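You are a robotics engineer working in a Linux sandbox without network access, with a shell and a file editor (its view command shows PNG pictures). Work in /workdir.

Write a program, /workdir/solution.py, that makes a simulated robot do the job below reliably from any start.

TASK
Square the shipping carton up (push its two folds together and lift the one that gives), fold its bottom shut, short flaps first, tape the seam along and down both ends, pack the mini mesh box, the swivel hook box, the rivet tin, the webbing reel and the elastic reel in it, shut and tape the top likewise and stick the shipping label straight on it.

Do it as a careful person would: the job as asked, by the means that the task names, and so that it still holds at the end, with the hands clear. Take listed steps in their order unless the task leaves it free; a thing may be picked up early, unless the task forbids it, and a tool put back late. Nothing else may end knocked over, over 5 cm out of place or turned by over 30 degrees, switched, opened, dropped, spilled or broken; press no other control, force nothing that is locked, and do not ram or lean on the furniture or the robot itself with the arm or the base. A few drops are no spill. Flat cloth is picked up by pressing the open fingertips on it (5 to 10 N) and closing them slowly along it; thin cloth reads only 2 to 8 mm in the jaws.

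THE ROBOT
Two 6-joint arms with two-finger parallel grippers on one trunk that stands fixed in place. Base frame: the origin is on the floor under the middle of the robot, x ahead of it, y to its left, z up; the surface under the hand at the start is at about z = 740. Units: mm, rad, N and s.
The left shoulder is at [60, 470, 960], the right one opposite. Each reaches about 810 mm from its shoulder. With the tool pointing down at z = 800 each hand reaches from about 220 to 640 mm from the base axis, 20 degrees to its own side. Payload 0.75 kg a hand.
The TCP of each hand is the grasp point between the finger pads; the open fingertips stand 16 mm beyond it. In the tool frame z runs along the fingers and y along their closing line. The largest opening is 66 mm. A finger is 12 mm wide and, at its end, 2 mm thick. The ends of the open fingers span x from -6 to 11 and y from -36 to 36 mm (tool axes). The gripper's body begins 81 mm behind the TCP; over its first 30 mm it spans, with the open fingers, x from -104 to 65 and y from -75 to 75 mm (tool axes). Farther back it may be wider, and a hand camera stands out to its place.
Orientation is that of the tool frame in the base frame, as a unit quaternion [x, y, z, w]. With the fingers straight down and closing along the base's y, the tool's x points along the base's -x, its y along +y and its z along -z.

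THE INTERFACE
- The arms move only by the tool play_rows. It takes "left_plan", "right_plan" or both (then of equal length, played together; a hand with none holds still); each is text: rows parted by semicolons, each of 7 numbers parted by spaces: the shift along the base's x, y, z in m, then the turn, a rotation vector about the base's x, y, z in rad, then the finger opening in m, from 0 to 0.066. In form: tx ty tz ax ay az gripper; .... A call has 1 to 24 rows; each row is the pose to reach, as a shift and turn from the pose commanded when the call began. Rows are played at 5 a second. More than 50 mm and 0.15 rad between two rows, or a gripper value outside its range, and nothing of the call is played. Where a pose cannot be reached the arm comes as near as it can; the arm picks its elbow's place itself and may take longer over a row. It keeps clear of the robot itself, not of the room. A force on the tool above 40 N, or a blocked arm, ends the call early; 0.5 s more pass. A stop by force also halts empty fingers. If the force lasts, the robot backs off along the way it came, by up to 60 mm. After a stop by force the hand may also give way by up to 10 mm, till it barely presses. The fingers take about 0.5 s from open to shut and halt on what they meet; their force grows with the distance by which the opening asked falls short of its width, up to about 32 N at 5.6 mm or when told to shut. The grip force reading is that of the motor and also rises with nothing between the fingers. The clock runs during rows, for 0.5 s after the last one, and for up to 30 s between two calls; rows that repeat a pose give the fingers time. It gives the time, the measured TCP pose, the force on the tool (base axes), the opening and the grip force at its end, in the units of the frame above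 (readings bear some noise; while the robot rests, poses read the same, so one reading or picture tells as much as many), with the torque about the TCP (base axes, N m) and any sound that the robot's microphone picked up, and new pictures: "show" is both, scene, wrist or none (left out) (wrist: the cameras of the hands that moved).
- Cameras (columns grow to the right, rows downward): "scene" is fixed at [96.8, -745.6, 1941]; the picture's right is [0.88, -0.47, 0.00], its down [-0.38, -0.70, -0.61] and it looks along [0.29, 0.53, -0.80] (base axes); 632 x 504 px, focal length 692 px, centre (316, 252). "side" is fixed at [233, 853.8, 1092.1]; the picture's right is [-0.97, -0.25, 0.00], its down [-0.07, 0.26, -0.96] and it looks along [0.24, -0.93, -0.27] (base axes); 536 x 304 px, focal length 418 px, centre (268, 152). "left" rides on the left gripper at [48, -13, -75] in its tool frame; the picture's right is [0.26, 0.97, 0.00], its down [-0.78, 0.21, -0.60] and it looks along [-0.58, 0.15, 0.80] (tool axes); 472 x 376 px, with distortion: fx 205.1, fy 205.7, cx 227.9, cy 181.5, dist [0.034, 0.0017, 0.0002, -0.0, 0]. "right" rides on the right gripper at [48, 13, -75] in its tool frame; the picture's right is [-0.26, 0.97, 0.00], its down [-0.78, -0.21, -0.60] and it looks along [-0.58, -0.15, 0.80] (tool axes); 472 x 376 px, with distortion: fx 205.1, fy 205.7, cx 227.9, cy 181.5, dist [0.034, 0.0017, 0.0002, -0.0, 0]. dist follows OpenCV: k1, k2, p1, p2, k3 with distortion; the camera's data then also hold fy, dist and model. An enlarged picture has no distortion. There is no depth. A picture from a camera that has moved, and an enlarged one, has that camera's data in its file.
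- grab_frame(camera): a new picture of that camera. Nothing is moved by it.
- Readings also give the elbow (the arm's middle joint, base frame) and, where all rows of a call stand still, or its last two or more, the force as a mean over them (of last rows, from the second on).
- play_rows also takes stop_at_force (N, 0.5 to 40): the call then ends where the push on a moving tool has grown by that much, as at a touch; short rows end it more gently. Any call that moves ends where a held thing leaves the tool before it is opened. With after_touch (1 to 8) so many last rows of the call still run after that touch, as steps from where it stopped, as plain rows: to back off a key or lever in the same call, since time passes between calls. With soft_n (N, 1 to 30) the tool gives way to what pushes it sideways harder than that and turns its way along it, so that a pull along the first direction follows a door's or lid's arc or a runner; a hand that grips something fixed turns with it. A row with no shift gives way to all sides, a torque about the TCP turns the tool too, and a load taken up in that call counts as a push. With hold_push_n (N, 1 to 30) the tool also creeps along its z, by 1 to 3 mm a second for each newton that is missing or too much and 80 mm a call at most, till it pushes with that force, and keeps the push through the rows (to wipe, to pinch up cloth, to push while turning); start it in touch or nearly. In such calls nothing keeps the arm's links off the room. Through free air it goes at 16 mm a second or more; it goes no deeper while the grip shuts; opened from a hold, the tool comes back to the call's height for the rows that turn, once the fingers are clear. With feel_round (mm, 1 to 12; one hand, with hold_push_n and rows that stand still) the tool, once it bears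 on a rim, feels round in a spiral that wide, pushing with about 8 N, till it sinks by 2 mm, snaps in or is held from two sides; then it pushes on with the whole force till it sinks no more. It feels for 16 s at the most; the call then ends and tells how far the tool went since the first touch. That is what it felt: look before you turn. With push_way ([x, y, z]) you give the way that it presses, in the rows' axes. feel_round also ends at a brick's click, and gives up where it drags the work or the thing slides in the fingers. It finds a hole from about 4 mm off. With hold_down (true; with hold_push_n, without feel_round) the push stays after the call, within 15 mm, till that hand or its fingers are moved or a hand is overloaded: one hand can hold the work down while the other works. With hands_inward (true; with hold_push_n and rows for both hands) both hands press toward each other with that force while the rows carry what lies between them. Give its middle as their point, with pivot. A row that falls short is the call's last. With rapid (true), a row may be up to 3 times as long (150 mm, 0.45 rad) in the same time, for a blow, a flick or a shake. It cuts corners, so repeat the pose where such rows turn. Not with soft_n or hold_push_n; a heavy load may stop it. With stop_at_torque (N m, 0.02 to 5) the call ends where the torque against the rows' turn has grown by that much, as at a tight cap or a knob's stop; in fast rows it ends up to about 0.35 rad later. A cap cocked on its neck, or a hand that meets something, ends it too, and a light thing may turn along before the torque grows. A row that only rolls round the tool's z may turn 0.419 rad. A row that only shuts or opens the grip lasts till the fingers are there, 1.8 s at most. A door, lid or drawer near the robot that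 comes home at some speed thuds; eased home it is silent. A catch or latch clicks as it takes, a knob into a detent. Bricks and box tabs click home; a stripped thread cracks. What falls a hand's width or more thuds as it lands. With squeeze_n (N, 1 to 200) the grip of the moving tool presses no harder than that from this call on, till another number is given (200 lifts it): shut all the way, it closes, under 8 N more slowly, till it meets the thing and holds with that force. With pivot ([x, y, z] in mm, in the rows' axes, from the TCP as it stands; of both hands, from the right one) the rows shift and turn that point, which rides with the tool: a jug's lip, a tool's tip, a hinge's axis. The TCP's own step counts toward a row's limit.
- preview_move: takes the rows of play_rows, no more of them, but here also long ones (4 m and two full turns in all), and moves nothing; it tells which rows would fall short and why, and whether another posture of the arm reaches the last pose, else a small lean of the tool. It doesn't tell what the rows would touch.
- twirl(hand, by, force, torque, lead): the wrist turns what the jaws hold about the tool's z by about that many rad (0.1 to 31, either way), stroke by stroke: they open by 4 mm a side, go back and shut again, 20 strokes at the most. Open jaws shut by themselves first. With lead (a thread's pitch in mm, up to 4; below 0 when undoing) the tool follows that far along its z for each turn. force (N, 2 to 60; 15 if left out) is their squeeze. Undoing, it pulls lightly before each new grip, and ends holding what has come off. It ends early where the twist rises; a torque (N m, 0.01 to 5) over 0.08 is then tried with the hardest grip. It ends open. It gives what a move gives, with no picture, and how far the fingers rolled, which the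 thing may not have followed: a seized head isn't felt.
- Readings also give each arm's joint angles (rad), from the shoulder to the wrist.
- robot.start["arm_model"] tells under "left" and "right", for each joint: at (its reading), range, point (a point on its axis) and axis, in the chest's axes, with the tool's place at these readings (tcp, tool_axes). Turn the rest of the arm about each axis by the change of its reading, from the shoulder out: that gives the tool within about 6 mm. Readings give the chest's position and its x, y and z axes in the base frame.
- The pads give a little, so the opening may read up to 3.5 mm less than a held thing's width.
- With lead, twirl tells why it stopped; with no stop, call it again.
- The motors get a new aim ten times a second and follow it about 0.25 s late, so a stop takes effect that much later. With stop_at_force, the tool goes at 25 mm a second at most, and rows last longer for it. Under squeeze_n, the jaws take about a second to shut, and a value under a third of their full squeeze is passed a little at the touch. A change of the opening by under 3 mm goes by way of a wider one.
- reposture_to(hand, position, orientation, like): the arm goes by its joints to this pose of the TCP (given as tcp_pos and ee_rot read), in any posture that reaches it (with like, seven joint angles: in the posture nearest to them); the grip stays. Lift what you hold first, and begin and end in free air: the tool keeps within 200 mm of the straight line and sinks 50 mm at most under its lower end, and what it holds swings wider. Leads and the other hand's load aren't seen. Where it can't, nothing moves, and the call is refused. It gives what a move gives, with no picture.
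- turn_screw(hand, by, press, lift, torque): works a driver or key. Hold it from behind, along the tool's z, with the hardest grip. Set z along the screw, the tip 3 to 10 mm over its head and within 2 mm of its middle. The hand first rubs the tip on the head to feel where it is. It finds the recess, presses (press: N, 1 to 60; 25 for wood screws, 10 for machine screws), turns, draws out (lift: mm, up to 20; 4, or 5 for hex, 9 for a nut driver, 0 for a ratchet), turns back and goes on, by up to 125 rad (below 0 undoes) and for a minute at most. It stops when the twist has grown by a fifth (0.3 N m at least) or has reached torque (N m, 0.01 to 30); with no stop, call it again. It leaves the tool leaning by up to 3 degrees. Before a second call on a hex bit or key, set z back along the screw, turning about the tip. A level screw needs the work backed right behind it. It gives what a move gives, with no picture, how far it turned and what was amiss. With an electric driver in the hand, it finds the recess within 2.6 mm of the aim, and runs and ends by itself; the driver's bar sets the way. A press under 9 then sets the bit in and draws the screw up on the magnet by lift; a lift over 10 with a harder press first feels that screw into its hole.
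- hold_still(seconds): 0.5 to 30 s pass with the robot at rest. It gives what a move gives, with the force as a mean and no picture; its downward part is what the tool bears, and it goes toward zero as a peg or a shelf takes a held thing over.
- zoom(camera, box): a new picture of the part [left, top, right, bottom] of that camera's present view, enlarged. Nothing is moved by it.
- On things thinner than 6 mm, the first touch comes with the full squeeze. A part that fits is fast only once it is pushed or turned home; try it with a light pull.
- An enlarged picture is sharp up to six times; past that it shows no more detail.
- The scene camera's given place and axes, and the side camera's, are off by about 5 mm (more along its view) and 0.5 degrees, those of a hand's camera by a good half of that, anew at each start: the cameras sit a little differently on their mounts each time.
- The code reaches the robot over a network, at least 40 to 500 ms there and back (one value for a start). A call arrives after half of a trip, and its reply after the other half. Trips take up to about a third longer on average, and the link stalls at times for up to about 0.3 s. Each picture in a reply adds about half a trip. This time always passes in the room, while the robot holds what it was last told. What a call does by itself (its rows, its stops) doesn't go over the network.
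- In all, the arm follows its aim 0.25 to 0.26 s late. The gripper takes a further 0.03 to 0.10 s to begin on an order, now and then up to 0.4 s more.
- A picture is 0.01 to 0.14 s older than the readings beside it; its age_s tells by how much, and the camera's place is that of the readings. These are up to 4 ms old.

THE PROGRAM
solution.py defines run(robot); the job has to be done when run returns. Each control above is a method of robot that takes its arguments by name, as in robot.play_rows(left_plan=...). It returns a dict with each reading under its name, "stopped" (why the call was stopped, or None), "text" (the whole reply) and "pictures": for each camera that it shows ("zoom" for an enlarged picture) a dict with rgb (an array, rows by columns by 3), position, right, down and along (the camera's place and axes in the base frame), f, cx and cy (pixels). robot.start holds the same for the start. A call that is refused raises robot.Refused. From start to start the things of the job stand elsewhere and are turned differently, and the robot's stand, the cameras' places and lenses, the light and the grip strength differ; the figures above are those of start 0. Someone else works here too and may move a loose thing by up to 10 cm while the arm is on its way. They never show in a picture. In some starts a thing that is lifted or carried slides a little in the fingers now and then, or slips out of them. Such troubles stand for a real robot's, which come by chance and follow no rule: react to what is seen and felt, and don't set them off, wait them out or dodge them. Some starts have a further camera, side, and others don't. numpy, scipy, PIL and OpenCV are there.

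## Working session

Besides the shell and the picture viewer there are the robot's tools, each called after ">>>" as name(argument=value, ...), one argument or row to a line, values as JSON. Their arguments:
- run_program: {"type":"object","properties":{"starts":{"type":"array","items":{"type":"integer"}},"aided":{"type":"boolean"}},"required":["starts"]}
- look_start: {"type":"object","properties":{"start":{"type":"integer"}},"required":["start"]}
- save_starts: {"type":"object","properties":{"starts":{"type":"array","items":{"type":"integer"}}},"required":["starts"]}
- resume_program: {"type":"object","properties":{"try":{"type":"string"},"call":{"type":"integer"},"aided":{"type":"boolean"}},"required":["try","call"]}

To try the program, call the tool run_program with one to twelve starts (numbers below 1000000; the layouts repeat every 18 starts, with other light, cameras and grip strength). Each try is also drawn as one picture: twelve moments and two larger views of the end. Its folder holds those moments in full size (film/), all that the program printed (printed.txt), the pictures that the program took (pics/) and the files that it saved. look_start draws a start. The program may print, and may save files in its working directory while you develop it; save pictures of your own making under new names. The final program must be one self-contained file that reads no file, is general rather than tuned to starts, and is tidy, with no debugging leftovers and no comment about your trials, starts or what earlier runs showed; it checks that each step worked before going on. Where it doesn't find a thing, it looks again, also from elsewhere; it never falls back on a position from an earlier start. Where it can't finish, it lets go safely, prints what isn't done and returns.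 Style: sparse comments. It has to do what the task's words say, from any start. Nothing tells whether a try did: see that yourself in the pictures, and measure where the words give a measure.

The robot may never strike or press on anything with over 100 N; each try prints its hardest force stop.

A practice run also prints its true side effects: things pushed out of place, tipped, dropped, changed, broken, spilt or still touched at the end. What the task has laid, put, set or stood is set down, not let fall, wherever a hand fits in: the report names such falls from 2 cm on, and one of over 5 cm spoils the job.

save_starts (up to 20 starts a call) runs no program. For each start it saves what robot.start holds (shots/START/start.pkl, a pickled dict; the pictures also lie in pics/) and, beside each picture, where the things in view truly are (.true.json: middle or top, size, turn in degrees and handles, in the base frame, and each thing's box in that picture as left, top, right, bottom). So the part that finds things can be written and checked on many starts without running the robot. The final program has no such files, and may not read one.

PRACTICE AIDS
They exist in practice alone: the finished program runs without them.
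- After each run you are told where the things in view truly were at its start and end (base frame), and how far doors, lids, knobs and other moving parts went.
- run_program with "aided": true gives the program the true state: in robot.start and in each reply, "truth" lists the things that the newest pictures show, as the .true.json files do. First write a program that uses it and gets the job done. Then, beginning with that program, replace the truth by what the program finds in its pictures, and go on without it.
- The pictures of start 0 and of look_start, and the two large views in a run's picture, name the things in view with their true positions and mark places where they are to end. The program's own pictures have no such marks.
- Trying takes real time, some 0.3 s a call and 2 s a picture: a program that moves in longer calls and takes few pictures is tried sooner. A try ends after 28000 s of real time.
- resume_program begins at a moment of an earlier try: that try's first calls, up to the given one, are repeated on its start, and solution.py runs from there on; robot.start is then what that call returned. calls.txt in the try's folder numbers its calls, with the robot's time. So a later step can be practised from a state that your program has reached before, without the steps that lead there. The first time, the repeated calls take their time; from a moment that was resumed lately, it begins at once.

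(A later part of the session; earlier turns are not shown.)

```bash
cd /workdir; cat src/h_pack.py; cat dj.py; cat devsol.py
```

```text
    # ------------------------------------------------------------ packing

    def pack(self):
        T = self.place('kit')
        del self.obstacles['kit']
        self.expect('tray', T, LOOSE)
        self.mind('tray')
        for name, p in KIT.items():
            self.expect(name, T @ pose([*p, 4]), LOOSE)
            self.mind(name)
        self.park('right')
        for name in PACKING:
            self.transfer(name)
            self.stow(name)
        self.see_carton(near=-40, far=-40, left=0, right=0)

    def transfer(self, name):
        """Takes the thing into the carton; where it slips out on the way, picks it up again."""
        for _ in range(4):
            try:
                self.pick(name)
                return self.put(name)
            except Slipped:
                T = self.tcp('left')
                inside = clearance([T[:3, 3]], (self.place('carton'), [120, 85, 300])) < 0
                self.expect(name, flat(*T[:2, 3], heading(T), PACKING[name][6] if inside else 743), LOOSE)
                self.move(left=up(T, max(940 - T[2, 3], 0)), gl=66, squeeze_n=200)
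                if inside:
                    return self.see_packed(name, 90, 90)
                self.seek(name, 'left', turn=90 * ('box' in name), spread=loose_item(name))
        raise Failed('the %s keeps slipping out of the hand' % name)

    def pick(self, name):
        width, height, depth, tilt = PACKING[name][:4]
        others = [box for n, box in self.obstacles.items() if n in KIT and n != name]
        fingers = np.vstack([(FINGER + 33 * Y) * [1, s, 1] for s in (1, -1)])

        def paths(T):
            p = apply(T, [0, 0, height - depth])
            home = np.arctan2(*(shoulder('left') - p)[1::-1])
            turns = heading(T) + np.linspace(0, 2 * np.pi, 2 if 'box' in name else 16, endpoint=False)
            G = max([within_reach(p, turn, tilt) for turn in turns if np.cos(turn - home) > -.01],
                    key=lambda G: min([8] + [clearance(apply(G, fingers), box) for box in others]) + G[:2, 0] @ unit(shoulder('left') - p)[:2])
            return dict(left=[within_reach(p + 110 * Z, heading(G), tilt), G, within_reach(p + 190 * Z, heading(G), tilt)])

        def bias(places, expected=self.place(name)[:2, 3]):
            taken = sum(norm(places - T[:2, 3], axis=1) < 35 for T, half in others)
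            return .1 * (norm(places - expected, axis=1) < 15) - taken

        for _ in range(4):
            _, G, high = self.approach(name, paths, turn=90 * ('box' in name), bias=bias, spread=loose_item(name))['left']
            self.move(left=back(G, 45))
            self.settle(left=back(G, 45))
            self.move(left=G, step=15)
            self.settle(left=G)
            self.move(gl=0, hold=4, squeeze_n=20, press=SIDE)
            if abs(self.width('left') - width + 1) < 4:
                del self.obstacles[name]
                self.watch('left', name)
                self.picked = G
                self.carry('left', shape=apply(inv(G), self.shape(name).edges[:, 0] - height * Z))
                self.move(left=[back(G, 50), high])
                return
            self.move(gl=66, hold=3)
            self.move(left=back(G, 70))
        raise Failed('the %s cannot be gripped' % name)

    def reaching_in(self, u, v, z, tilt):
        K = self.place('carton')
        return within_reach(apply(K, [u, v, z - K[2, 3]]), heading(K) + np.pi / 2, tilt)

    def expect_packed(self, name, u, v):
        K = self.place('carton')
        self.expect(name, K @ flat(u, v, np.pi / 2, PACKING[name][6] - K[2, 3]), LOOSE)

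    def put(self, name):
        width, height, depth, tilt, u, v, floor = PACKING[name]
        low = floor + height - depth
        way = [self.reaching_in(x, v, z, tilt) for x, z in ((-5, 970), (-5, 935), (u / 2, 860), (u, low + 14))]
        self.swing('left', way[0], way[1:])
        self.move(left=way[1:], step=18)
        self.settle(left=way[-1])
        self.set_down(min(66, width + 12))
        self.move(left=back(self.goal['left'], depth + 14), step=12)
        self.expect_packed(name, u, v)

    def set_down(self, opening):
        self.move(fl=-2 * Z, hold=7, hold_push_n=2, push_way=[0, 0, -1])
        self.move(gl=opening, fl=0, hold=3, squeeze_n=200)
        self.carry('left')

    def stow(self, name):
        """Pushes the low things on to the carton's ends, and sees that the thing lies in its place."""
        width, height, depth, tilt, end, _, floor = PACKING[name]
        for _ in range(3):
            u, v = apply(inv(self.place('carton')), self.place(name)[:3, 3])[:2]
            side, v = np.sign(end), np.clip(v, -31, 31)
            if end:
                behind = np.clip(u - side * (width / 2 + 16), -36, 36)
                if self.tcp('left')[2, 3] > 900:
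                    self.move(left=self.reaching_in(0, v, 860, tilt), gl=0)
                self.move(left=self.reaching_in(behind, v, floor + height + 14, tilt), gl=0, hold=2)
                self.move(left=[self.reaching_in(x, v, floor + 10, tilt) for x in (behind, 20 * side)], step=10)
                self.move(gl=66, hold=3)
                self.move(left=self.reaching_in(10 * side, v, floor + 50, tilt), step=15)
                self.expect_packed(name, 83 * side, v)
            if self.tcp('left')[2, 3] < 900:
                self.move(left=[self.reaching_in(x, v, z, tilt) for x, z in ((0, 860), (-5, 960))])
            self.see_packed(name, 25, 20)
            if not end or side * apply(inv(self.place('carton')), self.place(name)[:3, 3])[0] > 62:
                return
        raise Failed('the %s does not go to its place in the carton' % name)

    def see_packed(self, name, span, turn):
        for v, tilt, wider in ((15, 3, 0), (31, 0, 15), (-10, 8, 50), (15, 3, 70)):
            self.move(left=self.reaching_in(-5, v, 960, tilt), gl=66, hold=1)
            if self.find(name, [self.view('left')], span + wider, turn * ('box' in name), loose_item(name)):
                del self.obstacles[name]
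                return
        raise Failed('the %s is not to be seen in the carton' % name)

    def return_tray(self):
        if apart(self.place('tray'), self.home['tray'])[0] < 15:
            return
        rim = oblong(220, 270, 6).mean(1)
        goal = next(T for T in (shift(self.home['tray'], y * Y) for y in range(0, 200, 5))
                    if clearance(apply(T, rim), self.obstacles['carton']) > 4)
        for _ in range(3):
            self.slide('tray', goal)
            if close(self.place('tray'), goal, 15, .2):
                return
        raise Failed('the tray is not back in its place')

    # ------------------------------------------------------------ labelling

    def label(self):
        K = self.place('carton')
        S, hang = K @ pose([-10, -42, 4], Rz(np.pi)), pose(R=Ry(rad(49)))

        def laying(angle, grasp, z=0):
            return S @ pose([57 - 106 * np.cos(rad(angle)), 0, 106 * np.sin(rad(angle)) + z]) @ grasp

        def way(grasp):
            return [laying(49, grasp, 40), laying(49, grasp), laying(4, grasp)]

        def pressing(x, z):
            return S @ touch([x, 0, z], Z, lean(30, 180), -Y)

        for _ in range(3):
            with contextlib.suppress(Slipped):
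                grasp = self.take_label(way)
                self.carry('right', shape=apply(inv(grasp) @ hang, lattice([0, -38, 0], [100, 38, 0])))
                self.swing('right', way(grasp)[0], way(grasp)[1:])
                seat = self.see_label(self.tcp('right') @ inv(grasp) @ hang)
                if seat is not None:
                    break
            self.carry('right')
            self.move(gr=66, hold=1)
        else:
            raise Failed('the label cannot be taken')
        del self.holding['right']
        grasp = hang @ inv(seat) @ inv(hang) @ grasp
        self.settle(right=laying(49, grasp, 15))
        self.move(right=[laying(angle, grasp) for angle in (49, 35, 20, 10, 4)], step=8)
        self.swing('left', pressing(20, 70), [pressing(20, 0)])
        self.move(left=pressing(20, 10), gl=44)
        self.move(fl=-6 * Z, hold=8, hold_push_n=5, push_way=[0, 0, -1], hold_down=True)
        self.move(right=laying(4, grasp, 4), gr=10, hold=3)
        free = shift(laying(4, grasp, 6), -30 * S[:3, 0])
        self.move(right=free, step=6)
        self.carry('right')
        self.move(right=[shift(free, 45 * Z - 60 * K[:3, 1]), shift(free, [-95, -200, 95])])
        for x in (-45, -15, 48):
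            self.move(left=up(self.tcp('left'), 18), fl=0)
            self.move(left=[pressing(x, 22), pressing(x, 7)])
            self.move(fl=-6 * Z, hold=6, hold_push_n=5, push_way=[0, 0, -1])
        self.move(left=up(self.tcp('left'), 90), fl=0)
        self.obstacles['feeder'] = self.obstacles['label']
        self.expect('label', S, LOOSE)
        self.seek('label', 'right', span=40)
        if not close(S, self.place('label'), 30, rad(8)):
            raise Failed('the label is not straight')

    def take_label(self, later):
        """Pinches the label's free end; gives how the hand holds it."""
        def path(skew):
            L = self.place('label')
            T = L @ pose([-41, 0, -3]) @ pinch(skew)
            return [up(back(T, 60), 80), back(T, 40), T] + [shift(T, x * L[:3, 0] + z * Z) for x, z in ((-5, 20), (10, 55), (20, 130))]

        def worth(skew):
            room = min(clearance(apply(T, PALM), self.obstacles['gun']) for T in path(skew))
            return min(comfort('right', path(skew)), comfort('right', later(pinch(skew))), .2) + min(room - 6, 0) / 50 - abs(skew) / 1000

        self.seek('label', 'right', [(10, 50, 260, 0), *LOOKS])
        skew = max(range(-45, 46, 5), key=worth)
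        way = path(skew)
        self.swing('right', way[0], way[1:])
        self.move(right=way[1], gr=30)
        self.settle(right=way[1])
        self.move(right=way[2], step=10)
        self.settle(right=way[2])
        self.move(gr=0, hold=5, press=SIDE)
        self.watch('right', 'label')
        self.move(right=way[3:], step=8)
        return pinch(skew)

    def see_label(self, L):
        """How the label in the hand is shifted and turned from the pose L; None where the hand is empty."""
        for how in ((-50, 50, 260, 0), (-80, 45, 280, 0)):
            view = self.look('left', apply(L, 43 * X), *how)
            self.expect('held label', L, [0] * 6)
            if self.find('held label', [view], 0, spread=[5, 5, 3, 3, 3, 5], least=.55):
                D = inv(L) @ self.place('held label')
                return flat(*D[:2, 3], heading(D), 0)

    # ------------------------------------------------------------ ending

    def leave(self, h):
        """Sets down what the hand holds and takes it out of the way."""
        self.rest()
        name = self.holding.get(h, [None])[0]
        if name == 'tape gun':
            self.lay_gun(self.place('carton'))
        elif name in KIT:
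            self.move(left=up(self.goal[h], max(970 - self.goal[h][2, 3], 0)))
            self.swing(h, up(self.picked, 110), [self.picked])
            self.move(left=up(self.picked, 12), step=18)
            self.set_down(66)
        self.go(h, grip=66, hold=2, squeeze_n=200)
        self.go(h, up(back(self.goal[h], 30), 50 * (self.goal[h][2, 3] < 1000)), step=20)
        self.park(h)
"""dev harness round Job: logs against truth, saves views, marks each step"""
import sys,time,copy
from dev import *
def trace(*a): print(*a,file=open('trace.txt','a'))
def caller():
    f=[x for x in traceback.extract_stack() if x.filename.endswith('lib.py') and x.name not in('go','move','clasp','settle','feel','swing','look','play','view','run','roll','rub')]
    return '%s:%d'%(f[-1].name,f[-1].lineno) if f else '?'
def true_of(s,name):
    T=s.T
    try:
        if name in('kit','tray'):
            if 'picking tray' in T: t=T['picking tray'];return flat(*t['centre'][:2],rad(t['yaw'])),[]
            t=T['mini mesh box'];return flat(*t['centre'][:2],rad(t['yaw']))@pose([0,-90,0]),[]
        if name=='gun': g=T['blue tape gun'];return pose([*g['centre'][:2],769],Rz(rad(g['yaw'])))@pose([141.5,-50.5,0]),[]
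        if name=='held gun': return gun_truth(T['blue tape gun'],(s.tcp('right')@inv(handle(38)))[:3,:3])@HANDLE,[]
        if name=='held label': return None,[]
        if name=='label': t=T[name];return pose(t['centre'],Rz(rad(t['yaw']+90))),[]
        if name in KIT: t=T[name];return flat(*t['centre'][:2],rad(t['yaw']),t['centre'][2]-PACKING[name][1]/2),[]
        c=T['carton'];C=flat(*c['centre'][:2],rad(c['yaw']))
        if name=='flat carton': return C,[]
        a=s.wall
        if name=='tube': return C,[rad(a)]
        if name=='carton':
            yaw=wrap(rad(c['yaw']+35),np.pi)-rad(35);upright=c['centre'][2]<830;sh=rad(90-a)*(-1 if upright else 1)
            K=flat(*c['centre'][:2],yaw,841 if upright else 924)@pose([85*np.sin(sh),2+85*np.cos(sh),0])
            fl=[T.get(n+(' top flap' if upright else ' bottom flap'),{}).get('now',np.nan) for n in (('right','front','left','back') if upright else ('left','front','right','back'))]
            return K,[sh,*rad(fl),np.pi/2*upright]
    except KeyError: pass
    return None,[]
class DevJob(Mixin,Job):
    CHEAT=();SNAP=();GUNTRUTH=False
    def __init__(s,robot):
        s.wall=0;s.at=0;s.kept=[];s.cpu=time.process_time();s.t0=time.time();s.robot=robot;s.last=robot.start;robot.start['clock']>1 or super().__init__(robot);s.devinit();s.t0=time.time();s.cpu=time.process_time();s.kept=[]
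    def up(s,r):
        super().up(r)
        for n,t in s.now.items():
            if n in('left wall','right wall'): s.wall=t['now']
            if n=='back wall': s.wall=180-t['now']
    def view(s,camera,picture=None):
        if picture is None:
            r=s.robot.grab_frame(camera=camera);s.up(r);picture=r['pictures'][camera]
        v=super().view(camera,picture);v.picture=picture;v.last={k:x for k,x in s.last.items() if k not in('pictures','truth')}
        return v
    def keep(s,name,views,**k):
        s.kept.append(dict(name=name,views=[(v.camera,v.picture,v.last) for v in views],belief=copy.deepcopy(s.belief),base=dict(s.base),mount=s.mount,true=true_of(s,name),T=dict(s.T),at=caller(),**k))
    def report(s,name,ok,views,what='find'):
        T,e=true_of(s,name);P=s.place(name);v=s.belief[name][6:];o='%s %s %s %s '%(caller(),what,name,'+'.join(v.camera for v in views))+('%.2f'%s.share if ok else 'FAIL %.2f'%s.share);bad=not ok
        if T is not None:
            d=P[:3,3]-T[:3,3];a=deg(wrap(heading(P)-heading(T),np.pi if 'box' in name or name=='tray' else 2*np.pi))*(not name.endswith(('tin','reel')))
            o+=' at%s err%s %.1f'%(T[:2,3].round(),d.round(1),a);bad|=norm(d)>(7 if s.at else 18) or abs(a)>4
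            if name=='held gun':
                K=true_of(s,'carton')[0];G=T@inv(HANDLE);Gb=P@inv(HANDLE);H=HANDLE@inv(P)@s.tcp('right');o=o[:o.index(' at[')]+' roller%s err%s rot%s H%s a%.0f'%(apply(inv(K),G[:3,3]).round(),((Gb-G)[:3,3]@K[:3,:3]).round(),deg(rotvec(inv(G)@Gb)).round(),H[:3,3].round(),deg(np.arctan2(H[0,2],-H[2,2])));bad=not ok or norm((Gb-G)[:3,3])>7
            if len(v): o+=' v%s true%s'%(deg(v).round(),deg(np.array(e)).round());bad|=np.nanmax(np.abs(deg(v-e)))>12
            if bad and name in s.CHEAT:
                s.expect(name,T,[0]*(6+len(v)),np.where(np.isnan(e),v,e));name=='held gun' or s.mind(name);o+=' CHEAT';ok=True
        log(('!! ' if bad else '   ')+o);return ok
    def fit(s,*a,**k):
        r=super().fit(*a,**k);s.share=np.median(list(r.values()));return r
    def find(s,name,views,*a,**k):
        s.keep(name,views,args=a,kw={n:x for n,x in k.items() if n!='bias'});return s.report(name,super().find(name,views,*a,**k),views)
    def locate(s,name,views,*a,**k):
        s.keep(name,views,args=a,kw=k,locate=1);r=super().locate(name,views,*a,**k);s.report(name,r,views,'locate');return r
    def rub(s,end,*a):
        super().rub(end,*a);s.rolled(a+((136*end,*a[-1]),),{})
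    def roll(s,*a,**k):
        r=super().roll(*a,**k);s.rolled(a,k);return r
    def rolled(s,a,k):
        if not s.GUNTRUTH: return
        vs=[s.view(c) for c in ('right',)];s.keep('roll',vs,H=s.gun,stop=a[-1],push=k.get('push'))
        T=true_of(s,'held gun')[0];H=HANDLE@inv(T)@s.tcp('right');K=true_of(s,'carton')[0];G=inv(K)@T@inv(HANDLE)
        log('   roll',a[-1],'true',G[:3,3].round(),'bel',s.roller().round(),'slant %.0f'%deg(np.arctan2(G[0,0],-G[2,0])),'H',H[:3,3].round(),'a%.0f g%.1f'%(deg(np.arctan2(H[0,2],-H[2,2])),s.width('right')))
    def wallpic(s,camera,end,text=''):
        K=true_of(s,'carton')[0];v=s.view(camera);zz,yy=np.mgrid[40:-90:-.8,50:-50:-.8];P=apply(K,np.stack([end*np.where(zz>5,122-zz+5,122),yy,np.minimum(zz,5)],-1))
        u=v.project(s.eye(v),P).reshape(-1,2);c=u.mean(0);w=45
        z=View(camera,s.robot.zoom(camera=camera,box=[int(c[0]-w),int(c[1]-w*.8),int(c[0]+w),int(c[1]+w*.8)])['pictures']['zoom'])
        im=sample(z.rgb,z.project(s.eye(z),P)).copy()
        for t in range(0,-81,-20): im[int((40-t)/.8),:10]=255
        cv2.putText(im,text,(2,158),0,.4,(255,255,0));cv2.imwrite('wall_%06.1f_%s.png'%(s.last['clock'],camera),im[...,::-1])
    def see_tape(s):
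        s.cs=[];r=super().see_tape();s.keep('tape',[c[0] for c in s.cs[:4]]);f=lambda a:''.join('%d'%min(9,x*30) for x in a)
        log('   tape near',f(s.cs[4][1]),'far',f(s.cs[5][1]),'top',*[f(c[1]) for c in s.cs[:4]],[bool(x.all()) for x in r]);return r
    def contrast(s,view,P):
        r=super().contrast(view,P);s.cs.append((view,r));return r
    def see_label(s,L):
        r=super().see_label(L);log('   seat',None if r is None else (r[:2,3].round(),round(deg(heading(r)),1)));return r
    def check_grips(s):
        try: super().check_grips()
        except Slipped as e: log('!! SLIP',s.last['clock'],caller(),e,s.last['stopped']);raise
    def tape_spans(s):
        r=super().tape_spans();v=s.view('left');s.keep('span',[v]);log('   span',r,np.nanmedian(s.tones(v,lattice([124,-10,12],[125,10,20],5))[:,1]).round(2));return r
    def move(s,*a,**k):
        ok=super().move(*a,**k);c=caller();o='%.1f %s '%(s.last['clock'],c)
        if any(x.name in('swing','look') for x in traceback.extract_stack()): return ok
        want={h:(k[h][-1] if isinstance(k.get(h),list) else k.get(h)) for h in SIDE}
        for h in SIDE:
            if want[h] is not None or k.get('g'+h[0]) is not None or k.get('f'+h[0]) is not None:
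                T=s.tcp(h);W=s.goal[h] if want[h] is None else want[h];o+='%s p%s e%s r%.0f F%s g%.0f | '%(h[0],apply(T,TIP).round(),(T-W)[:3,3].round(),deg(apart(T,W)[1]),np.round(s.last[h+'_wrist_force']),s.width(h))
        for h,(n,w) in s.holding.items():
            if c.startswith(('take_gun','lay_gun')) and h=='right':
                s.up(s.robot.grab_frame(camera=h));T=true_of(s,'held gun')[0];H=HANDLE@inv(T)@s.tcp(h);o+='H%s a%.0f low%.0f '%(H[:3,3].round(),grip_angle(H),s.T['blue tape gun']['foot_top_z'][0])
            elif n in KIT:
                s.up(s.robot.grab_frame(camera=h));t=s.T[n];o+='in%s t%.0f '%(apply(inv(s.tcp(h)),t['centre']).round(),t.get('tilt',0))
        if c.split(':')[0] in s.SNAP:
            s.up(s.robot.grab_frame(camera='scene'));o+=s.state()
        trace(o.replace('.]',']').replace('. ',' '));return ok
    def play(s,rows,grips,**k):
        c0=dict(s.cmd);ok=super().play(rows,grips,**k)
        with open('plays.pkl','ab') as f: pickle.dump(dict(at=caller(),ok=ok,k=k,hands=list(grips),c0=c0,cmd=dict(s.cmd),last={a:b for a,b in s.last.items() if a not in('pictures','truth')}),f)
        return ok
    def state(s):
        o=''
        for n,t in sorted(s.now.items()):
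            if 'flap' in n:
                if abs(t['now'])>1.5 and abs(t['now']-90)>.6: o+=''.join(w[0] for w in n.split()).upper()+'=%.0f '%t['now']
            elif n=='carton': o+='C%s y%.0f t%.0f W=%.0f '%(np.array(t['centre']).astype(int),t['yaw'],t['tilt'],s.wall)
            elif 'tape' in n and 'gun' not in n: o+='<%s> '%n
        return o
    def mark(s,tag):
        pickle.dump(s.kept,open('views_%s.pkl'%tag,'wb'));s.kept=[]
        s.wait(.5);s.qq={h:s.q(h) for h in SIDE}
        pickle.dump({k:v for k,v in s.__dict__.items() if k not in('robot','last')},open(f'mark_{tag}.pkl','wb'))
        log('MARK',tag,'t',s.last['clock'],'real %.0f cpu %.0f'%(time.time()-s.t0,time.process_time()-s.cpu),s.state())
def runner(upto=99,cls=DevJob,**options):
    def run(robot):
        for k,v in options.items(): setattr(cls,k,v)
        s=cls(robot);steps=s.steps()
        try:
            while s.at<min(upto,len(steps)):
                steps[s.at][1]();s.at+=1;s.mark(s.at)
        except Exception:
            log(' / '.join(l.strip().replace('File "/workdir/','') for l in traceback.format_exc().split('\n')[3:] if 'File' in l or l[:1]!=' ')[-700:]);pickle.dump(s.kept,open('views_x.pkl','wb'))
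        for h in SIDE if upto==99 else ():
            try: s.leave(h)
            except Exception as e: log('Fail leave',h,repr(e))
    return run
import sys; sys.path.insert(0,'/workdir')
from dj import *
run=runner(CHEAT=(),GUNTRUTH=True,SNAP=('stand','crack_short','fold_short','carry_carton','crack_long','gather_long','shut_long','turn_over','bend','spread_long','lay_gun','label','take_label'))
```

```bash
cd /workdir; cat src/f_carton.py
```

```text
# ---------------------------------------------------------------- the job

BOTTOM_UP, UPRIGHT = flat(362, -20, rad(-30), 924), flat(362, 0, rad(-33), 841)
# width, height, depth of the grip, tilt of the hand, and the place in the carton: along, across, floor
PACKING = {'swivel hook box': (48, 26, 18, 8, -26, -10, 748), 'rivet tin': (52, 24, 17, 8, 26, -10, 748),
           'mini mesh box': (52, 36, 22, 4, 0, 0, 744), 'webbing reel': (56, 30, 20, 8, 0, -31, 780),
           'elastic reel': (52, 42, 20, 0, 0, 31, 780)}
FLAPS = ('left', 'near', 'right', 'far')


def together(rows):
    """Turns a list of moves into one move along all of them."""
    return {key: [row[key] for row in rows] for key in rows[0]}


def corner(h, tilt, u, z):
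    """The hand leaning outward, with the inner corner of its fingertips at u, z."""
    R = frame(lean(tilt, 90 - 90 * SIDE[h]), SIDE[h] * Y)
    return tips([u, 0, z] + 5 * R[:, 0], R)


def poke(K, h, x, z, y):
    """The shut hand at its short flap, x inward of the crease, leaning clear of the long flaps."""
    return K @ tips([-SIDE[h] * (122 - x), y, z], Rx(rad(20)) @ frame(lean(8, 90 - 90 * SIDE[h]), -X))


def on_wall(h, M, gap, shear, tilt, azimuth, turn):
    """The hand on its long wall at M; the left one turns the carton about the right one's fingertips."""
    closing = np.cross(Y, lean(48, azimuth)) if h == 'left' else Rz(rad(azimuth)) @ Y
    R = Ry(-rad(turn) * (h == 'left')) @ frame(lean(tilt, azimuth), closing)
    return M @ touch(SIDE[h] * (Rz(-shear) @ Y * 87 + (2 + gap) * Y), SIDE[h] * Y, R[:, 2], R[:, 1])


def on_flap(K, h, angle, r, u, opening=0):
    """The hand outside its long flap, r from the crease; open fingers straddle the flap."""
    normal = Rx(SIDE[h] * rad(angle)) @ Y * SIDE[h]
    p = [u, SIDE[h] * (87 - r * np.sin(rad(angle))) - opening / 2, 4 + r * np.cos(rad(angle))] + 2 * normal
    return K @ (touch(p, normal, lean(33, 0), Y) if h == 'left' else touch(p, normal, lean(42, 127), X))


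def beside(K, z):
    """The left hand on the far flap, out of the tape gun's lane."""
    return K @ touch([10, 58, z], Z, lean(38, -80), Rz(rad(-80)) @ Y)


def handle(angle, x=-194):
    """The hand on the gun's handle, leaning toward the roller."""
    return pose([x, 33.5, 2], frame(lean(angle, 0), -Y))


def grip_angle(H):
    return deg(np.arctan2(H[0, 2], -H[2, 2]))


def slewed(G):
    """The gun's pose, and the same turned a little about its handle."""
    return [G @ HANDLE @ pose(R=Rz(rad(a))) @ inv(HANDLE) for a in (0, -4, 4, -8, 8, -12, 12, -15, 15)]


def tipped(G, pitch, roll, lift=0):
    """The gun that lay at G, tipped up over the end of its roller."""
    R = G[:3, :3] @ Ry(rad(pitch)) @ Rx(rad(roll))
    return pose(apply(G, -29 * Z) + Z * (12 * norm(R[:2, 2]) + lift) + 29 * R[:, 2], R)


def gun_at(K, u, z, slant):
    """The gun on the seam's lane with its roller at u, z."""
    return K @ pose([u, 0, z], Ry(np.pi / 2 - rad(slant)) @ Rx(np.pi / 2))


def airway(G, K, side):
    """The gun's way from its roller's end to the far end of the carton, turning one way round or the other."""
    end = gun_at(K, 230, BOTTOM_UP[2, 3] - K[2, 3], 10)
    way = [tipped(G, 52, 10 * side), tipped(G, 62, 30 * side, 5), shift(tipped(G, 68, 60 * side, 70), -50 * X)]
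    if side < 0:
        way += [pose(blend(shift(way[2], [-40, 0, 40]), end, t)[:3, 3], Rz(turn) @ end[:3, :3]) for t, turn in ((.3, -1.8), (.7, -.9))]
    return way + [end]


def within_reach(p, azimuth, tilt):
    """The left hand over p, tilted toward its camera's azimuth, and rolled as far as the arm's reach needs."""
    R = Rz(azimuth) @ frame(lean(tilt, 180), -Y)
    way = np.sign((shoulder('left') - p) @ R[:, 1])
    options = [tips(p, R @ Rx(way * rad(roll))) for roll in range(0, 40, 2)]
    return min(options, key=lambda T: max(stretch('left', T), 560))


def loose_item(name):
    return [30, 30, 1.5, 0, 0, 10 * ('box' in name)]


def pinch(skew):
    """The hand on the label, from the point that it pinches."""
    return tips([0, 0, 0], frame(lean(50, 0), -lean(140, 0)) @ Ry(rad(skew)))


class Job(Finder):
    def steps(self):
        return [('finding the things', self.survey), ('making room', self.make_room), ('squaring the carton', self.square),
                ('standing it on end', self.stand), ('folding the short bottom flaps', self.fold_short),
                ('folding the long bottom flaps', self.crack_long), ('taping the bottom', self.seal),
                ('turning the carton over', self.turn_over), ('spreading the long top flaps', self.spread_long),
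                ('packing', self.pack), ('folding the short top flaps', self.fold_short),
                ('folding the long top flaps', self.gather_long), ('taping the top', self.seal),
                ('labelling', self.label), ('putting the tray back', self.return_tray)]

    def survey(self):
        for h in SIDE:
            self.sight_fingers(h, self.robot.start['pictures'][h])
        self.obstacles['unseen'] = pose([500, 0, 0]), [400, 900, 835]
        self.swing('right', self.viewpoint('right', np.array([480, -350, 770]), 10, 70, 440))
        self.discover('kit', 'left', flat(530, 350, 0), 230, 180,
                      [('left', how) for how in ((-75, 50, 300, 40), (60, 50, 300, 0), (-10, 80, 280, -60))])
        self.discover('gun', 'right', flat(550, -420, 0, 769), 200, 60,
                      [('right', how) for how in ((75, 55, 300, -40), (-55, 55, 300, 0), (10, 85, 280, 60))])
        self.discover('label', 'right', flat(660, -370, 0, 815), 160, 60, [('right', (10, 50, 260, 0))])
        self.discover('flat carton', 'left', flat(410, 40, rad(-95)), 170, 40,
                      [('left', (-80, 55, 380, 0)), ('right', (80, 55, 380, 0)), ('right', (50, 65, 400, -50))])
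        for camera in self.fixed:
            self.locate('flat carton', [self.view(camera)], 20, 3)
        del self.obstacles['unseen']
        self.home = dict(tray=self.place('kit'))

    def make_room(self):
        """Draws the tray within reach and out of the way, and the flat carton between the hands."""
        fold = max(apply(self.place('gun'), [-107, 58, 0])[1] + 122, -215)
        corners, items = lattice([-110, -135, 0], [110, 135, 0], 300), np.array([[*p, 0] for p in KIT.values()])

        def fits(T, spare):
            return (apply(T, corners)[:, 1].min() > fold + 440 + spare
                    and norm((apply(T, items) - shoulder('left'))[:, :2], axis=1).max() < 570 - 2 * spare)

        for _ in range(4):
            if fits(self.place('kit'), 0):
                break
            goals = [shift(self.place('kit'), d) for d in sorted(lattice([-300, 0, 0], [0, 250, 0], 10), key=norm)]
            self.slide('kit', next(T for T in goals if fits(T, 20)))
        self.drag_carton(flat(385, fold + 290, -np.pi / 2))

    def rim_grip(self, T, goal):
        """The grip on the tray's rim from which it follows best."""
        way = unit(goal[:3, 3] - T[:3, 3]) @ T[:3, :3]
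        grips = [(normal * reach + np.cross(Z, normal) * t, normal) for axis, reach, half in ((X, 108, 105), (Y, 133, 80))
                 for normal in (axis, -axis) for t in np.linspace(-half, half, 9)]
        others = [box for name, box in self.obstacles.items() if 'carton' in name]
        for p, normal in sorted(grips, key=lambda g: abs(np.cross(g[0], way)[2]) + 70 * (g[0] @ way < 0)):
            if any(clearance(apply(M, [p + Z * 3]), box) < 18 for M in (T, goal) for box in others):
                continue
            options = [tips(p + Z * 3, frame(-Z - .36 * normal, s * normal)) for s in (1, -1)]
            G = max(options, key=lambda G: comfort('left', [up(T @ G, 70), T @ G, goal @ G]))
            path = [up(T @ G, 70), T @ G, goal @ G]
            if comfort('left', path) > .12 and max(stretch('left', M) for M in path) < 570 and all(
                    clearance(apply(M, PALM), box) > 10 for M in path for name, box in self.obstacles.items()):
                return G
        raise Failed('the tray cannot be gripped')

    def slide(self, name, goal):
        def paths(T):
            G = self.rim_grip(T, goal)
            return dict(left=[up(T @ G, 70), T @ G, goal @ G])

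        above, start, end = self.approach(name, paths)['left']
        self.go('left', above, 18)
        z = self.feel(dict(left=start))['left'] + 2
        self.go('left', up(start, z), step=6, press=SIDE)
        self.go('left', grip=0, hold=5, squeeze_n=14, press=SIDE)
        self.go('left', up(end, z), step=10, turn=.03, press=SIDE)
        self.go('left', self.tcp('left'), press=SIDE)
        self.go('left', grip=16, hold=2, squeeze_n=200, press=SIDE)
        self.go('left', back(self.tcp('left'), 70))
        self.expect(name, goal, LOOSE)
        self.seek(name, 'left', span=200, turn=45)

    def drag_carton(self, goal):
        def paths(C):
            stops = [up(C, 110)] + [blend(C, goal, t) for t in (0, .33, .67, 1)] + [up(goal, 110)]
            return {h: easiest(h, [[M @ touch([u, 0, 12], Z, lean(tilt, 90 - 60 * SIDE[h]), SIDE[h] * Y) for M in stops]
                                   for tilt in (10, 20, 0, 30)]) for h, u in (('left', -60), ('right', 230))}

        for _ in range(3):
            if close(self.place('flat carton'), goal, 12, .06):
                return
            ways, down = self.approach('flat carton', paths), dict(fl=-4 * Z, fr=-4 * Z, hold_push_n=4, push_way=[0, 0, -1])
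            self.move(**{h: up(way[1], 5) for h, way in ways.items()}, gl=0, gr=0, step=25)
            self.move(hold=6, **down)
            self.move(**{h: [up(T, (self.tcp(h) - way[1])[2, 3]) for T in way[2:5]] for h, way in ways.items()}, step=10, **down)
            self.move(**{h: up(self.tcp(h), 110) for h in SIDE}, fl=0, fr=0)
            self.move(gl=66, gr=66, hold=1)
            self.expect('flat carton', goal, LOOSE)
            if not self.find('flat carton', [self.view(h) for h in SIDE]):
                self.seek('flat carton', 'right')

    def square(self):
        for height in (6.3, 4.5, 8, 6.3, 3, 9.5):
            if self.open_up(height):
                break
        else:
            raise Failed('the carton does not open')
        self.seek('tube', 'right', [(20, 40, 400, 0), *LOOKS], span=50, turn=15)

    def open_up(self, height):
        """Pushes the folds together, the right fingertips this far off the table, and lifts the right fold over the left."""
        def resting(h, tilt, u, z=0):
            return corner(h, tilt, u, 10 * np.sin(rad(tilt)) + z)

        ways = self.approach('flat carton', lambda C: {h: [up(C @ resting(h, tilt, u), 90), C @ resting(h, tilt, u)]
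                                                       for h, tilt, u in (('left', 20, -130), ('right', 18, 300))})
        C = self.place('flat carton')
        end, u = flat(380, -55, -np.pi / 2), C[:3, 0]
        self.move(**{h: up(way[1], 50) for h, way in ways.items()}, gl=0, gr=0)
        table = self.feel({h: way[1] for h, way in ways.items()})

        def stop(C, tilt, z=0):
            return up(C @ resting('left', tilt, -130, z), table['left'])

        def pusher(u, z=0):
            return up(C @ resting('right', 18, u, height + z), table['right'])

        def ridge(C, angle, tilt):
            return up(C @ corner('right', tilt, 110 + 170 * np.cos(rad(angle)), 4 + 168 * np.sin(rad(angle))), table['right'])

        def pinched(C, angle, tilt, z=0):
            across = C[:3, :3] @ unit([240 + 170 * np.cos(rad(angle)), 0, 168 * np.sin(rad(angle))])
            return dict(left=stop(C, tilt, z), right=ridge(C, angle, 18 + .2 * angle),
                        fl=8.5 * across if z else 8.5 * C[:3, 0] - 4 * Z, fr=-8.5 * across)

        self.move(left=stop(C, 20), right=pusher(300), fl=-4 * Z, step=6)
        self.settle(right=pusher(300), tol=.8)
        self.move(right=pusher(274), step=6, press=SIDE)
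        self.move(right=pusher(280), fl=16 * u - 6 * Z, fr=-16 * u)
        self.move(right=pusher(276, 35), fl=11 * u - 6 * Z, fr=-11 * u, step=6)
        self.move(**together([pinched(C, 30, 24), pinched(C, 45, 28)]), step=12)
        span = apply(self.tcp('right'), TIP) - apply(self.tcp('left'), TIP)
        if not 345 < norm(span) < 403:
            self.move(right=[pusher(285, 40), pusher(290)], fl=4 * u - 4 * Z, fr=-4 * u, step=12)
            self.move(left=stop(C, 20, 3), right=pusher(305), fl=0, fr=0, step=10, press=SIDE)
            self.move(**{h: way[0] for h, way in ways.items()})
            return False
        self.move(**together([pinched(blend(C, end, t), 45, 28, 3) for t in (0, .33, .67, 1)] + [pinched(end, 45, 30)]), step=15)
        self.move(**together([pinched(end, 60, 38), pinched(end, 75, 45), pinched(end, 88, 48)]), step=12)

        def bearing(slant, force):
            return end[:3, :3] @ lean(slant, 180) * force

        self.move(left=stop(end, 48, 3), right=ridge(end, 92, 30), fl=0, fr=bearing(25, 13), press=SIDE)
        self.move(left=[shift(stop(end, 48, 20), 40 * Y), shift(stop(end, 20, 150), 170 * Y)])
        self.move(right=[ridge(end, angle, 20) for angle in (105, 125, 146)], fr=[bearing(20, 10), bearing(10, 7), bearing(0, 6)],
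                  step=12)
        self.wait(10)
        self.move(right=[ridge(end, angle, 20) for angle in (130, 115, 100)] + [end @ corner('right', 20, 130, 210)],
                  fr=[bearing(10, 4), bearing(15, 3), bearing(15, 1), 0 * Z], step=15)
        self.move(right=end @ corner('right', 20, 190, 250))
        del self.obstacles['flat carton']
        self.expect('tube', shift(end, 10 * Y), LOOSE + [8], [np.pi / 2])
        self.mind('tube')
        return True

    def wait(self, seconds):
        self.last = self.robot.hold_still(seconds=seconds)

    def stand(self):
        """Takes the carton by its end walls, turns its bottom up and sets it on the bench."""
        C, angle = self.place('tube'), self.belief['tube'][6]
        first = C @ pose([104 / np.tan(angle), 0, 108])
        upright, last = C @ pose([0, 21, 150]), BOTTOM_UP @ pose([0, 21, -46])

        def holding(M, turn, gap=0):
            out = (122 + min(gap, 16)) * X
            poses = dict(left=M @ pose(R=Rx(rad(90 - turn))) @ touch(-out, -X, lean(75 - turn / 6, 0), Y),
                         right=M @ touch(out, X, lean(60, 180 - 35 * (heading(M) - heading(C))), Y))
            return {h: back(T, max(gap - 16, 0)) for h, T in poses.items()}

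        path = []
        for turn in range(0, 91, 15):
            M = blend(first, upright, turn / 90)
            M[2, 3] = TABLE + 136 * np.sin(rad(turn)) + 108 * np.cos(rad(turn)) + 15
            path.append(holding(M, turn))
        path += [holding(blend(up(upright, 10), up(last, 22), t), 90) for t in (.25, .5, .75, 1)] + [holding(up(last, 13), 90)]
        for h in SIDE:
            self.swing(h, holding(up(first, 90), 0, 45)[h], [holding(first, 0, 22)[h]] + [row[h] for row in path])
        self.move(**holding(first, 0, 22), gl=66, gr=0)
        self.settle(**holding(first, 0, 22))
        self.move(**holding(first, 0, 4), step=10)
        self.clasp([holding(first, 0)], hold=6)
        self.clasp(path, step=20, piece=5)
        self.move(**holding(up(last, 2), 90, 16), fl=0, fr=0, step=5)
        self.move(**holding(up(last, 50), 90, 70))
        del self.obstacles['tube']
        self.bench = BOTTOM_UP
        self.expect('carton', self.bench, LOOSE + [8] * 6, np.zeros(6))
        self.mind('carton')
        self.see_carton()

    def clasp(self, rows, force=5, **options):
        """Moves both hands while they press toward each other."""
        inward = [force * unit(apply(row['right'], TIP) - apply(row['left'], TIP)) for row in rows]
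        self.move(**together(rows), fl=inward, fr=[-f for f in inward], hold_push_n=force, hands_inward=True, **options)

    def see_carton(self, hands=SIDE, **flaps):
        """Finds the carton's pose and gives it with the flaps' angles (degrees); flaps: those that moved, and whereto."""
        sweeps = [(6, rad(np.arange(-30, 31, 2)))]
        for flap, angle in flaps.items():
            self.belief.x[self.belief.at['carton'][7 + FLAPS.index(flap)]] = rad(angle)
            sweeps.append((7 + FLAPS.index(flap), rad(np.arange(-60, 98, 3))))
        self.mind('carton')
        views = [self.look(h, self.place('carton')[:3, 3], -60 * SIDE[h], 55, 340, 0) for h in hands]
        least = .5 if min(self.belief['carton'][[8, 10]]) > 1.2 else .72
        if not self.find('carton', views, 40, 12, least=least, sweeps=sweeps):
            self.seek_carton(views, least, sweeps)
        return self.place('carton'), dict(zip(FLAPS, deg(self.belief['carton'][7:])))

    def seek_carton(self, views, least, sweeps):
        """Searches more widely, also for a carton that has gone askew, and looks from further places."""
        index, middle = self.belief.at['carton'][6], self.place('carton')[:3, 3]
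        for lenience, how in zip((1, .95, .87, .8), LOOKS):
            for shear in (0, 25, -25, 12, -12):
                self.belief.x[index] = rad(shear)
                if self.find('carton', views, 110, 45, least=least * lenience, sweeps=sweeps):
                    return
            views = [self.look('right', middle, *how)]
        raise Failed('the carton is not to be seen')

    def fold_short(self):
        """Bends both short flaps far in, so that they stay level when let go."""
        flaps = self.centre_carton()[1]
        for _ in range(4):
            for h in ('right', 'left'):
                if flaps[h] < 15:
                    self.crack_short(self.place('carton'), h)
            K = self.place('carton')
            ways = {h: [poke(K, h, *p) for p in ((-20, 70, 8), (25, 62, 10), (46, 30, 22), (42, 0, 32), (31, -49, 32))] for h in SIDE}
            for h, way in ways.items():
                self.swing(h, way[0], way[1:], 0)
            self.settle(**{h: way[0] for h, way in ways.items()})
            self.move(**ways, step=10, press=SIDE)
            self.wait(10)
            self.move(**{h: [poke(K, h, 42, z, 32) for z in (0, 30)] for h in SIDE}, step=6)
            self.move(**{h: [poke(K, h, 30, 55, 24), poke(K, h, -35, 65, 8)] for h in SIDE}, step=30)
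            self.see_carton(left=84, right=84)
            flaps = self.centre_carton()[1]
            if min(flaps['left'], flaps['right']) > 79:
                return
        raise Failed('the short flaps do not stay down')

    def crack_short(self, K, h):
        """Breaks a short flap's crease while the other hand backs the opposite wall."""
        other, u = OTHER[h], SIDE[h] * K[:3, 0]

        def backing(gap, z=-16):
            return poke(K, other, -10 - gap, z, 10) if h == 'left' else K @ touch([-124 - gap, 0, z], -X, lean(33, 0), Y)

        fold = [poke(K, h, x, z, 8) for x, z in ((-40, 65), (-25, 60), (-6, 60), (20, 55), (44, 42), (56, 16))]
        self.swing(other, backing(30, 50), [backing(0)], 60 * (h == 'right'))
        self.swing(h, fold[0], fold[1:], 0)
        self.move(**{h: fold[1], other: backing(20)})
        self.settle(**{h: fold[1], other: backing(20)})
        self.move(**{h: fold[2], other: backing(0)}, step=10, press=SIDE)
        self.move(**{h: fold[3:5], 'f' + h[0]: [5 * u, 6 * u], 'f' + other[0]: -4 * u}, step=8, press=SIDE)
        self.move(**{h: fold[5]}, fl=0, fr=0, step=10, press=SIDE)
        self.move(**{h: fold[4::-2], other: [backing(20), backing(30, 50)]}, step=20)

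    def crack_long(self):
        """Breaks the creases of the long flaps in turn, each against the other hand."""
        K = self.place('carton')
        v = K[:3, 1]

        def near(*angles, r=70):
            return [on_flap(K, 'right', angle, r, -20) for angle in angles]

        def far(*angles, r=64):
            return [on_flap(K, 'left', angle, r, -20, 54) for angle in angles]

        def off(poses, gap):
            return shift(poses[0], gap * v)

        self.swing('right', off(near(0, r=110), -18), near(0, 55), 0)
        self.swing('left', off(far(0, r=126), 14), far(0, r=36) + far(50), 54)
        self.move(left=off(far(0, r=36), 14), right=off(near(0), -18))
        self.settle(left=off(far(0, r=36), 14), right=off(near(0), -18))
        self.move(left=far(0, r=36), right=near(0), step=8, press=SIDE)
        self.move(right=near(20), fl=-8 * v, step=8, press=SIDE)
        self.move(right=near(40, 55), fl=-3 * v, step=8, press=SIDE)
        self.move(right=near(40, 15) + [off(near(0, r=60), -15), off(near(0, r=-12), -15)] + near(0, r=-12), fl=0, step=15,
                  press=SIDE)
        self.move(left=[off(far(0, r=36), 8), off(far(0), 8)] + far(0), step=12, press=SIDE)
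        self.move(left=far(20), fl=-7 * v, step=8, press=SIDE)
        self.move(left=far(40, 50), fl=-4 * v, step=8, press=SIDE)
        self.move(left=far(40, 10), fl=0, step=15, press=SIDE)
        self.move(left=far(10, r=125), right=[off(near(0, r=-12), -15), off(near(0, r=70), -30)])
        self.check_long(20)

    def gather_long(self):
        """Pushes both spread flaps in at once, so that the carton stays in its place."""
        K, flaps = self.place('carton'), deg(self.belief['carton'][[8, 10]])
        arcs = {h: [on_flap(K, h, a, 64, 30) for a in np.linspace(angle, 65, 6)] for h, angle in zip(('right', 'left'), flaps)}
        aside = {h: shift(arc[0], 28 * SIDE[h] * K[:3, 1]) for h, arc in arcs.items()}
        for h in SIDE:
            self.swing(h, up(aside[h], 90), [aside[h]] + arcs[h], 0)
        self.move(**aside)
        self.settle(**aside)
        self.move(**arcs, step=10, press=SIDE)
        self.wait(3)
        self.move(**{h: arc[4:1:-1] + [up(arc[2], 60)] for h, arc in arcs.items()}, step=15)
        self.check_long(15)

    def check_long(self, expected):
        if min(self.see_carton(near=expected, far=expected)[1][flap] for flap in ('near', 'far')) < 3:
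            raise Failed('a long flap has not folded')

    def shut_long(self):
        """Folds the long flaps down and leaves the left hand on both."""
        K, flaps = self.centre_carton()
        near, far = min(flaps['near'], 70), min(flaps['far'], 70)
        right = [on_flap(K, 'right', a, 62, 30) for a in np.linspace(near - 15, 90, 6)]
        left = [on_flap(K, 'left', a, 63, -20, 54) for a in np.linspace(far - 12, 90, 6)]
        backing = [on_flap(K, 'left', 0, r, -20, 66) for r in (115, 14)] if far < 40 else [up(left[0], 60)] * 2
        ready = dict(left=shift(backing[1], 7 * K[:3, 1]), right=right[0])
        self.swing('left', backing[0], backing + left + [beside(K, 35), beside(K, 5)], 66)
        self.swing('right', back(right[0], 60), right, 0)
        self.move(left=shift(backing[0], 7 * K[:3, 1]))
        self.move(**ready, step=25)
        self.settle(**ready)
        self.move(left=backing[1], press=SIDE)
        self.move(right=right[1:], step=10, press=SIDE)
        self.move(fr=-5 * Z)
        self.move(left=[ready['left'], shift(left[0], 5 * K[:3, 1])], gl=54, step=15)
        self.move(left=left[1:], step=10, press=SIDE)
        self.move(fl=-7 * Z)
        self.move(right=back(right[-1], 100), fr=0)
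        K, flaps = self.see_carton(['right'], near=90, far=90)
        if min(flaps['near'], flaps['far']) < 68:
            raise Failed('the long flaps do not shut')
        return K

    def carry_carton(self, stops, attitudes):
        """Pinches the long walls and takes the carton to the bench through these stops (turn, height)."""
        K, shear, last = self.place('carton'), self.belief['carton'][6], len(stops) - 1
        plan = [(0, 50, 40), (0, 0, 20), (0, 0, 3), *((i, 0, 0) for i in range(last + 1)), (last, 0, 25), (last, 100, 45)]

        def holding(h, azimuth, tilts, i, z, gap):
            (turn, height), t = stops[i], np.clip((i - 1) / (last - 2), 0, 1)
            M = blend(K, self.bench, t)
            tilt = np.interp(turn, np.linspace(0, 180, len(tilts)), tilts)
            return on_wall(h, up(M, height + z - M[2, 3]), gap, shear * (1 - t), tilt, azimuth, turn)

        ways = {h: easiest(h, [[holding(h, a, tilts, *p) for p in plan] for a, *tilts in attitudes[h]]) for h in SIDE}
        rows = [dict(zip(ways, poses)) for poses in zip(*ways.values())]
        for h, way in ways.items():
            self.swing(h, way[0], way[1:], 66 * (h == 'left'))
        self.move(**rows[1])
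        self.settle(**rows[1])
        self.move(**rows[2], step=10)
        self.clasp(rows[3:4], hold=6)
        self.clasp(rows[4:-3], step=25, turn=.14)
        self.clasp(rows[-3:-2], step=5)
        self.move(**rows[-2], fl=0, fr=0, step=8)
        self.move(**rows[-1])

    def centre_carton(self):
        """Puts the carton back on the bench where it has strayed; gives what see_carton gives."""
        for slack in (1, 1.3, 1.3):
            K, (shear, *flaps) = self.place('carton'), self.belief['carton'][6:]
            if max(np.divide([*apart(K, self.bench), abs(shear)], [26, .14, .14])) < slack or min(flaps) < -.25:
                break
            self.carry_carton([(0, K[2, 3] - 55 + lift) for lift in (0, 10, 10, 10, 10, 7)],
                              dict(left=[(-60, 48), (-90, 48), (-115, 48)], right=[(112, 38), (125, 55), (100, 45), (110, 60)]))
            self.expect('carton', self.bench, LOOSE + [8] * 6, [0, *self.belief['carton'][7:]])
            self.see_carton()
        return self.place('carton'), dict(zip(FLAPS, deg(self.belief['carton'][7:])))

    def turn_over(self):
        self.centre_carton()
        self.bench = UPRIGHT
        self.carry_carton([(0, 854), (0, 875), (15, 890), *((turn, 925) for turn in range(30, 151, 15)), (165, 875), (180, 850),
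                           (180, 822), (180, 813)], dict(left=[(-90, 60, 70, 125)], right=[(125, 55), (110, 60), (112, 38)]))
        self.expect('carton', self.bench, LOOSE + [8] * 6, [0, 0, 0, 0, 0, np.pi / 2])
        self.see_carton()

    def spread_long(self):
        """Bends the long flaps outward to let the hand in."""
        K = self.centre_carton()[0]
        v = K[:3, 1]

        def inside(h, angle, r=70, gap=0):
            normal = Rx(-SIDE[h] * rad(angle)) @ Y * -SIDE[h]
            p = [0, SIDE[h] * (87 + r * np.sin(rad(angle))), 4 + r * np.cos(rad(angle))] + (2 + gap) * normal
            return K @ touch(p, normal, lean(20 * (h == 'left'), 0), SIDE[h] * Y)

        def bend(h):
            out, own, other = SIDE[h] * v, 'f' + h[0], 'f' + OTHER[h][0]
            self.go(h, inside(h, 0, 70, 14), step=15)
            self.move(**{h: inside(h, 0), other: -3 * Z}, step=6, press=SIDE)
            self.move(**{h: [inside(h, 10), inside(h, 20)], own: 6 * out, other: -5 * out - 4 * Z}, step=6, press=SIDE)
            self.move(**{h: [inside(h, a) for a in (40, 60, 80)], own: [f * out - 2 * Z for f in (2, 1, 0)],
                         other: -2 * out - 4 * Z}, step=8, press=SIDE)
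            self.wait(5)
            self.move(**{h: [inside(h, 60), inside(h, 45)]}, fl=0, fr=0, step=10, press=SIDE)

        self.swing('right', inside('right', 0, 120, -4), [inside('right', 0), inside('right', 80)])
        self.move(right=inside('right', 0, 100, -4), gr=60)
        self.settle(right=inside('right', 0, 100, -4))
        self.move(right=inside('right', 0, 15, -4), step=15)
        self.move(gr=0, hold=4, press=SIDE)
        self.swing('left', inside('left', 0, 110), [inside('left', 0), inside('left', 80)])
        self.move(left=inside('left', 0, 100, 14), gl=0)
        self.settle(left=inside('left', 0, 100, 14))
        bend('left')
        self.move(gr=60, hold=3)
        self.move(right=inside('right', 0, 105, -4))
        self.move(left=[inside('left', *p) for p in ((45, 70, 12), (0, 10, 12), (0, -12, 12), (0, -12, 2))], step=12, press=SIDE)
        self.move(right=inside('right', 0, 105, 14), gr=0, hold=2)
        bend('right')
        self.move(left=[inside('left', 0, 0, 8), inside('left', 0, 120, -20)], right=up(self.goal['right'], 70))
        flaps = self.see_carton(near=-40, far=-40)[1]
        if max(flaps['near'], flaps['far']) > -25:
            raise Failed('a long flap stays in the way')
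```

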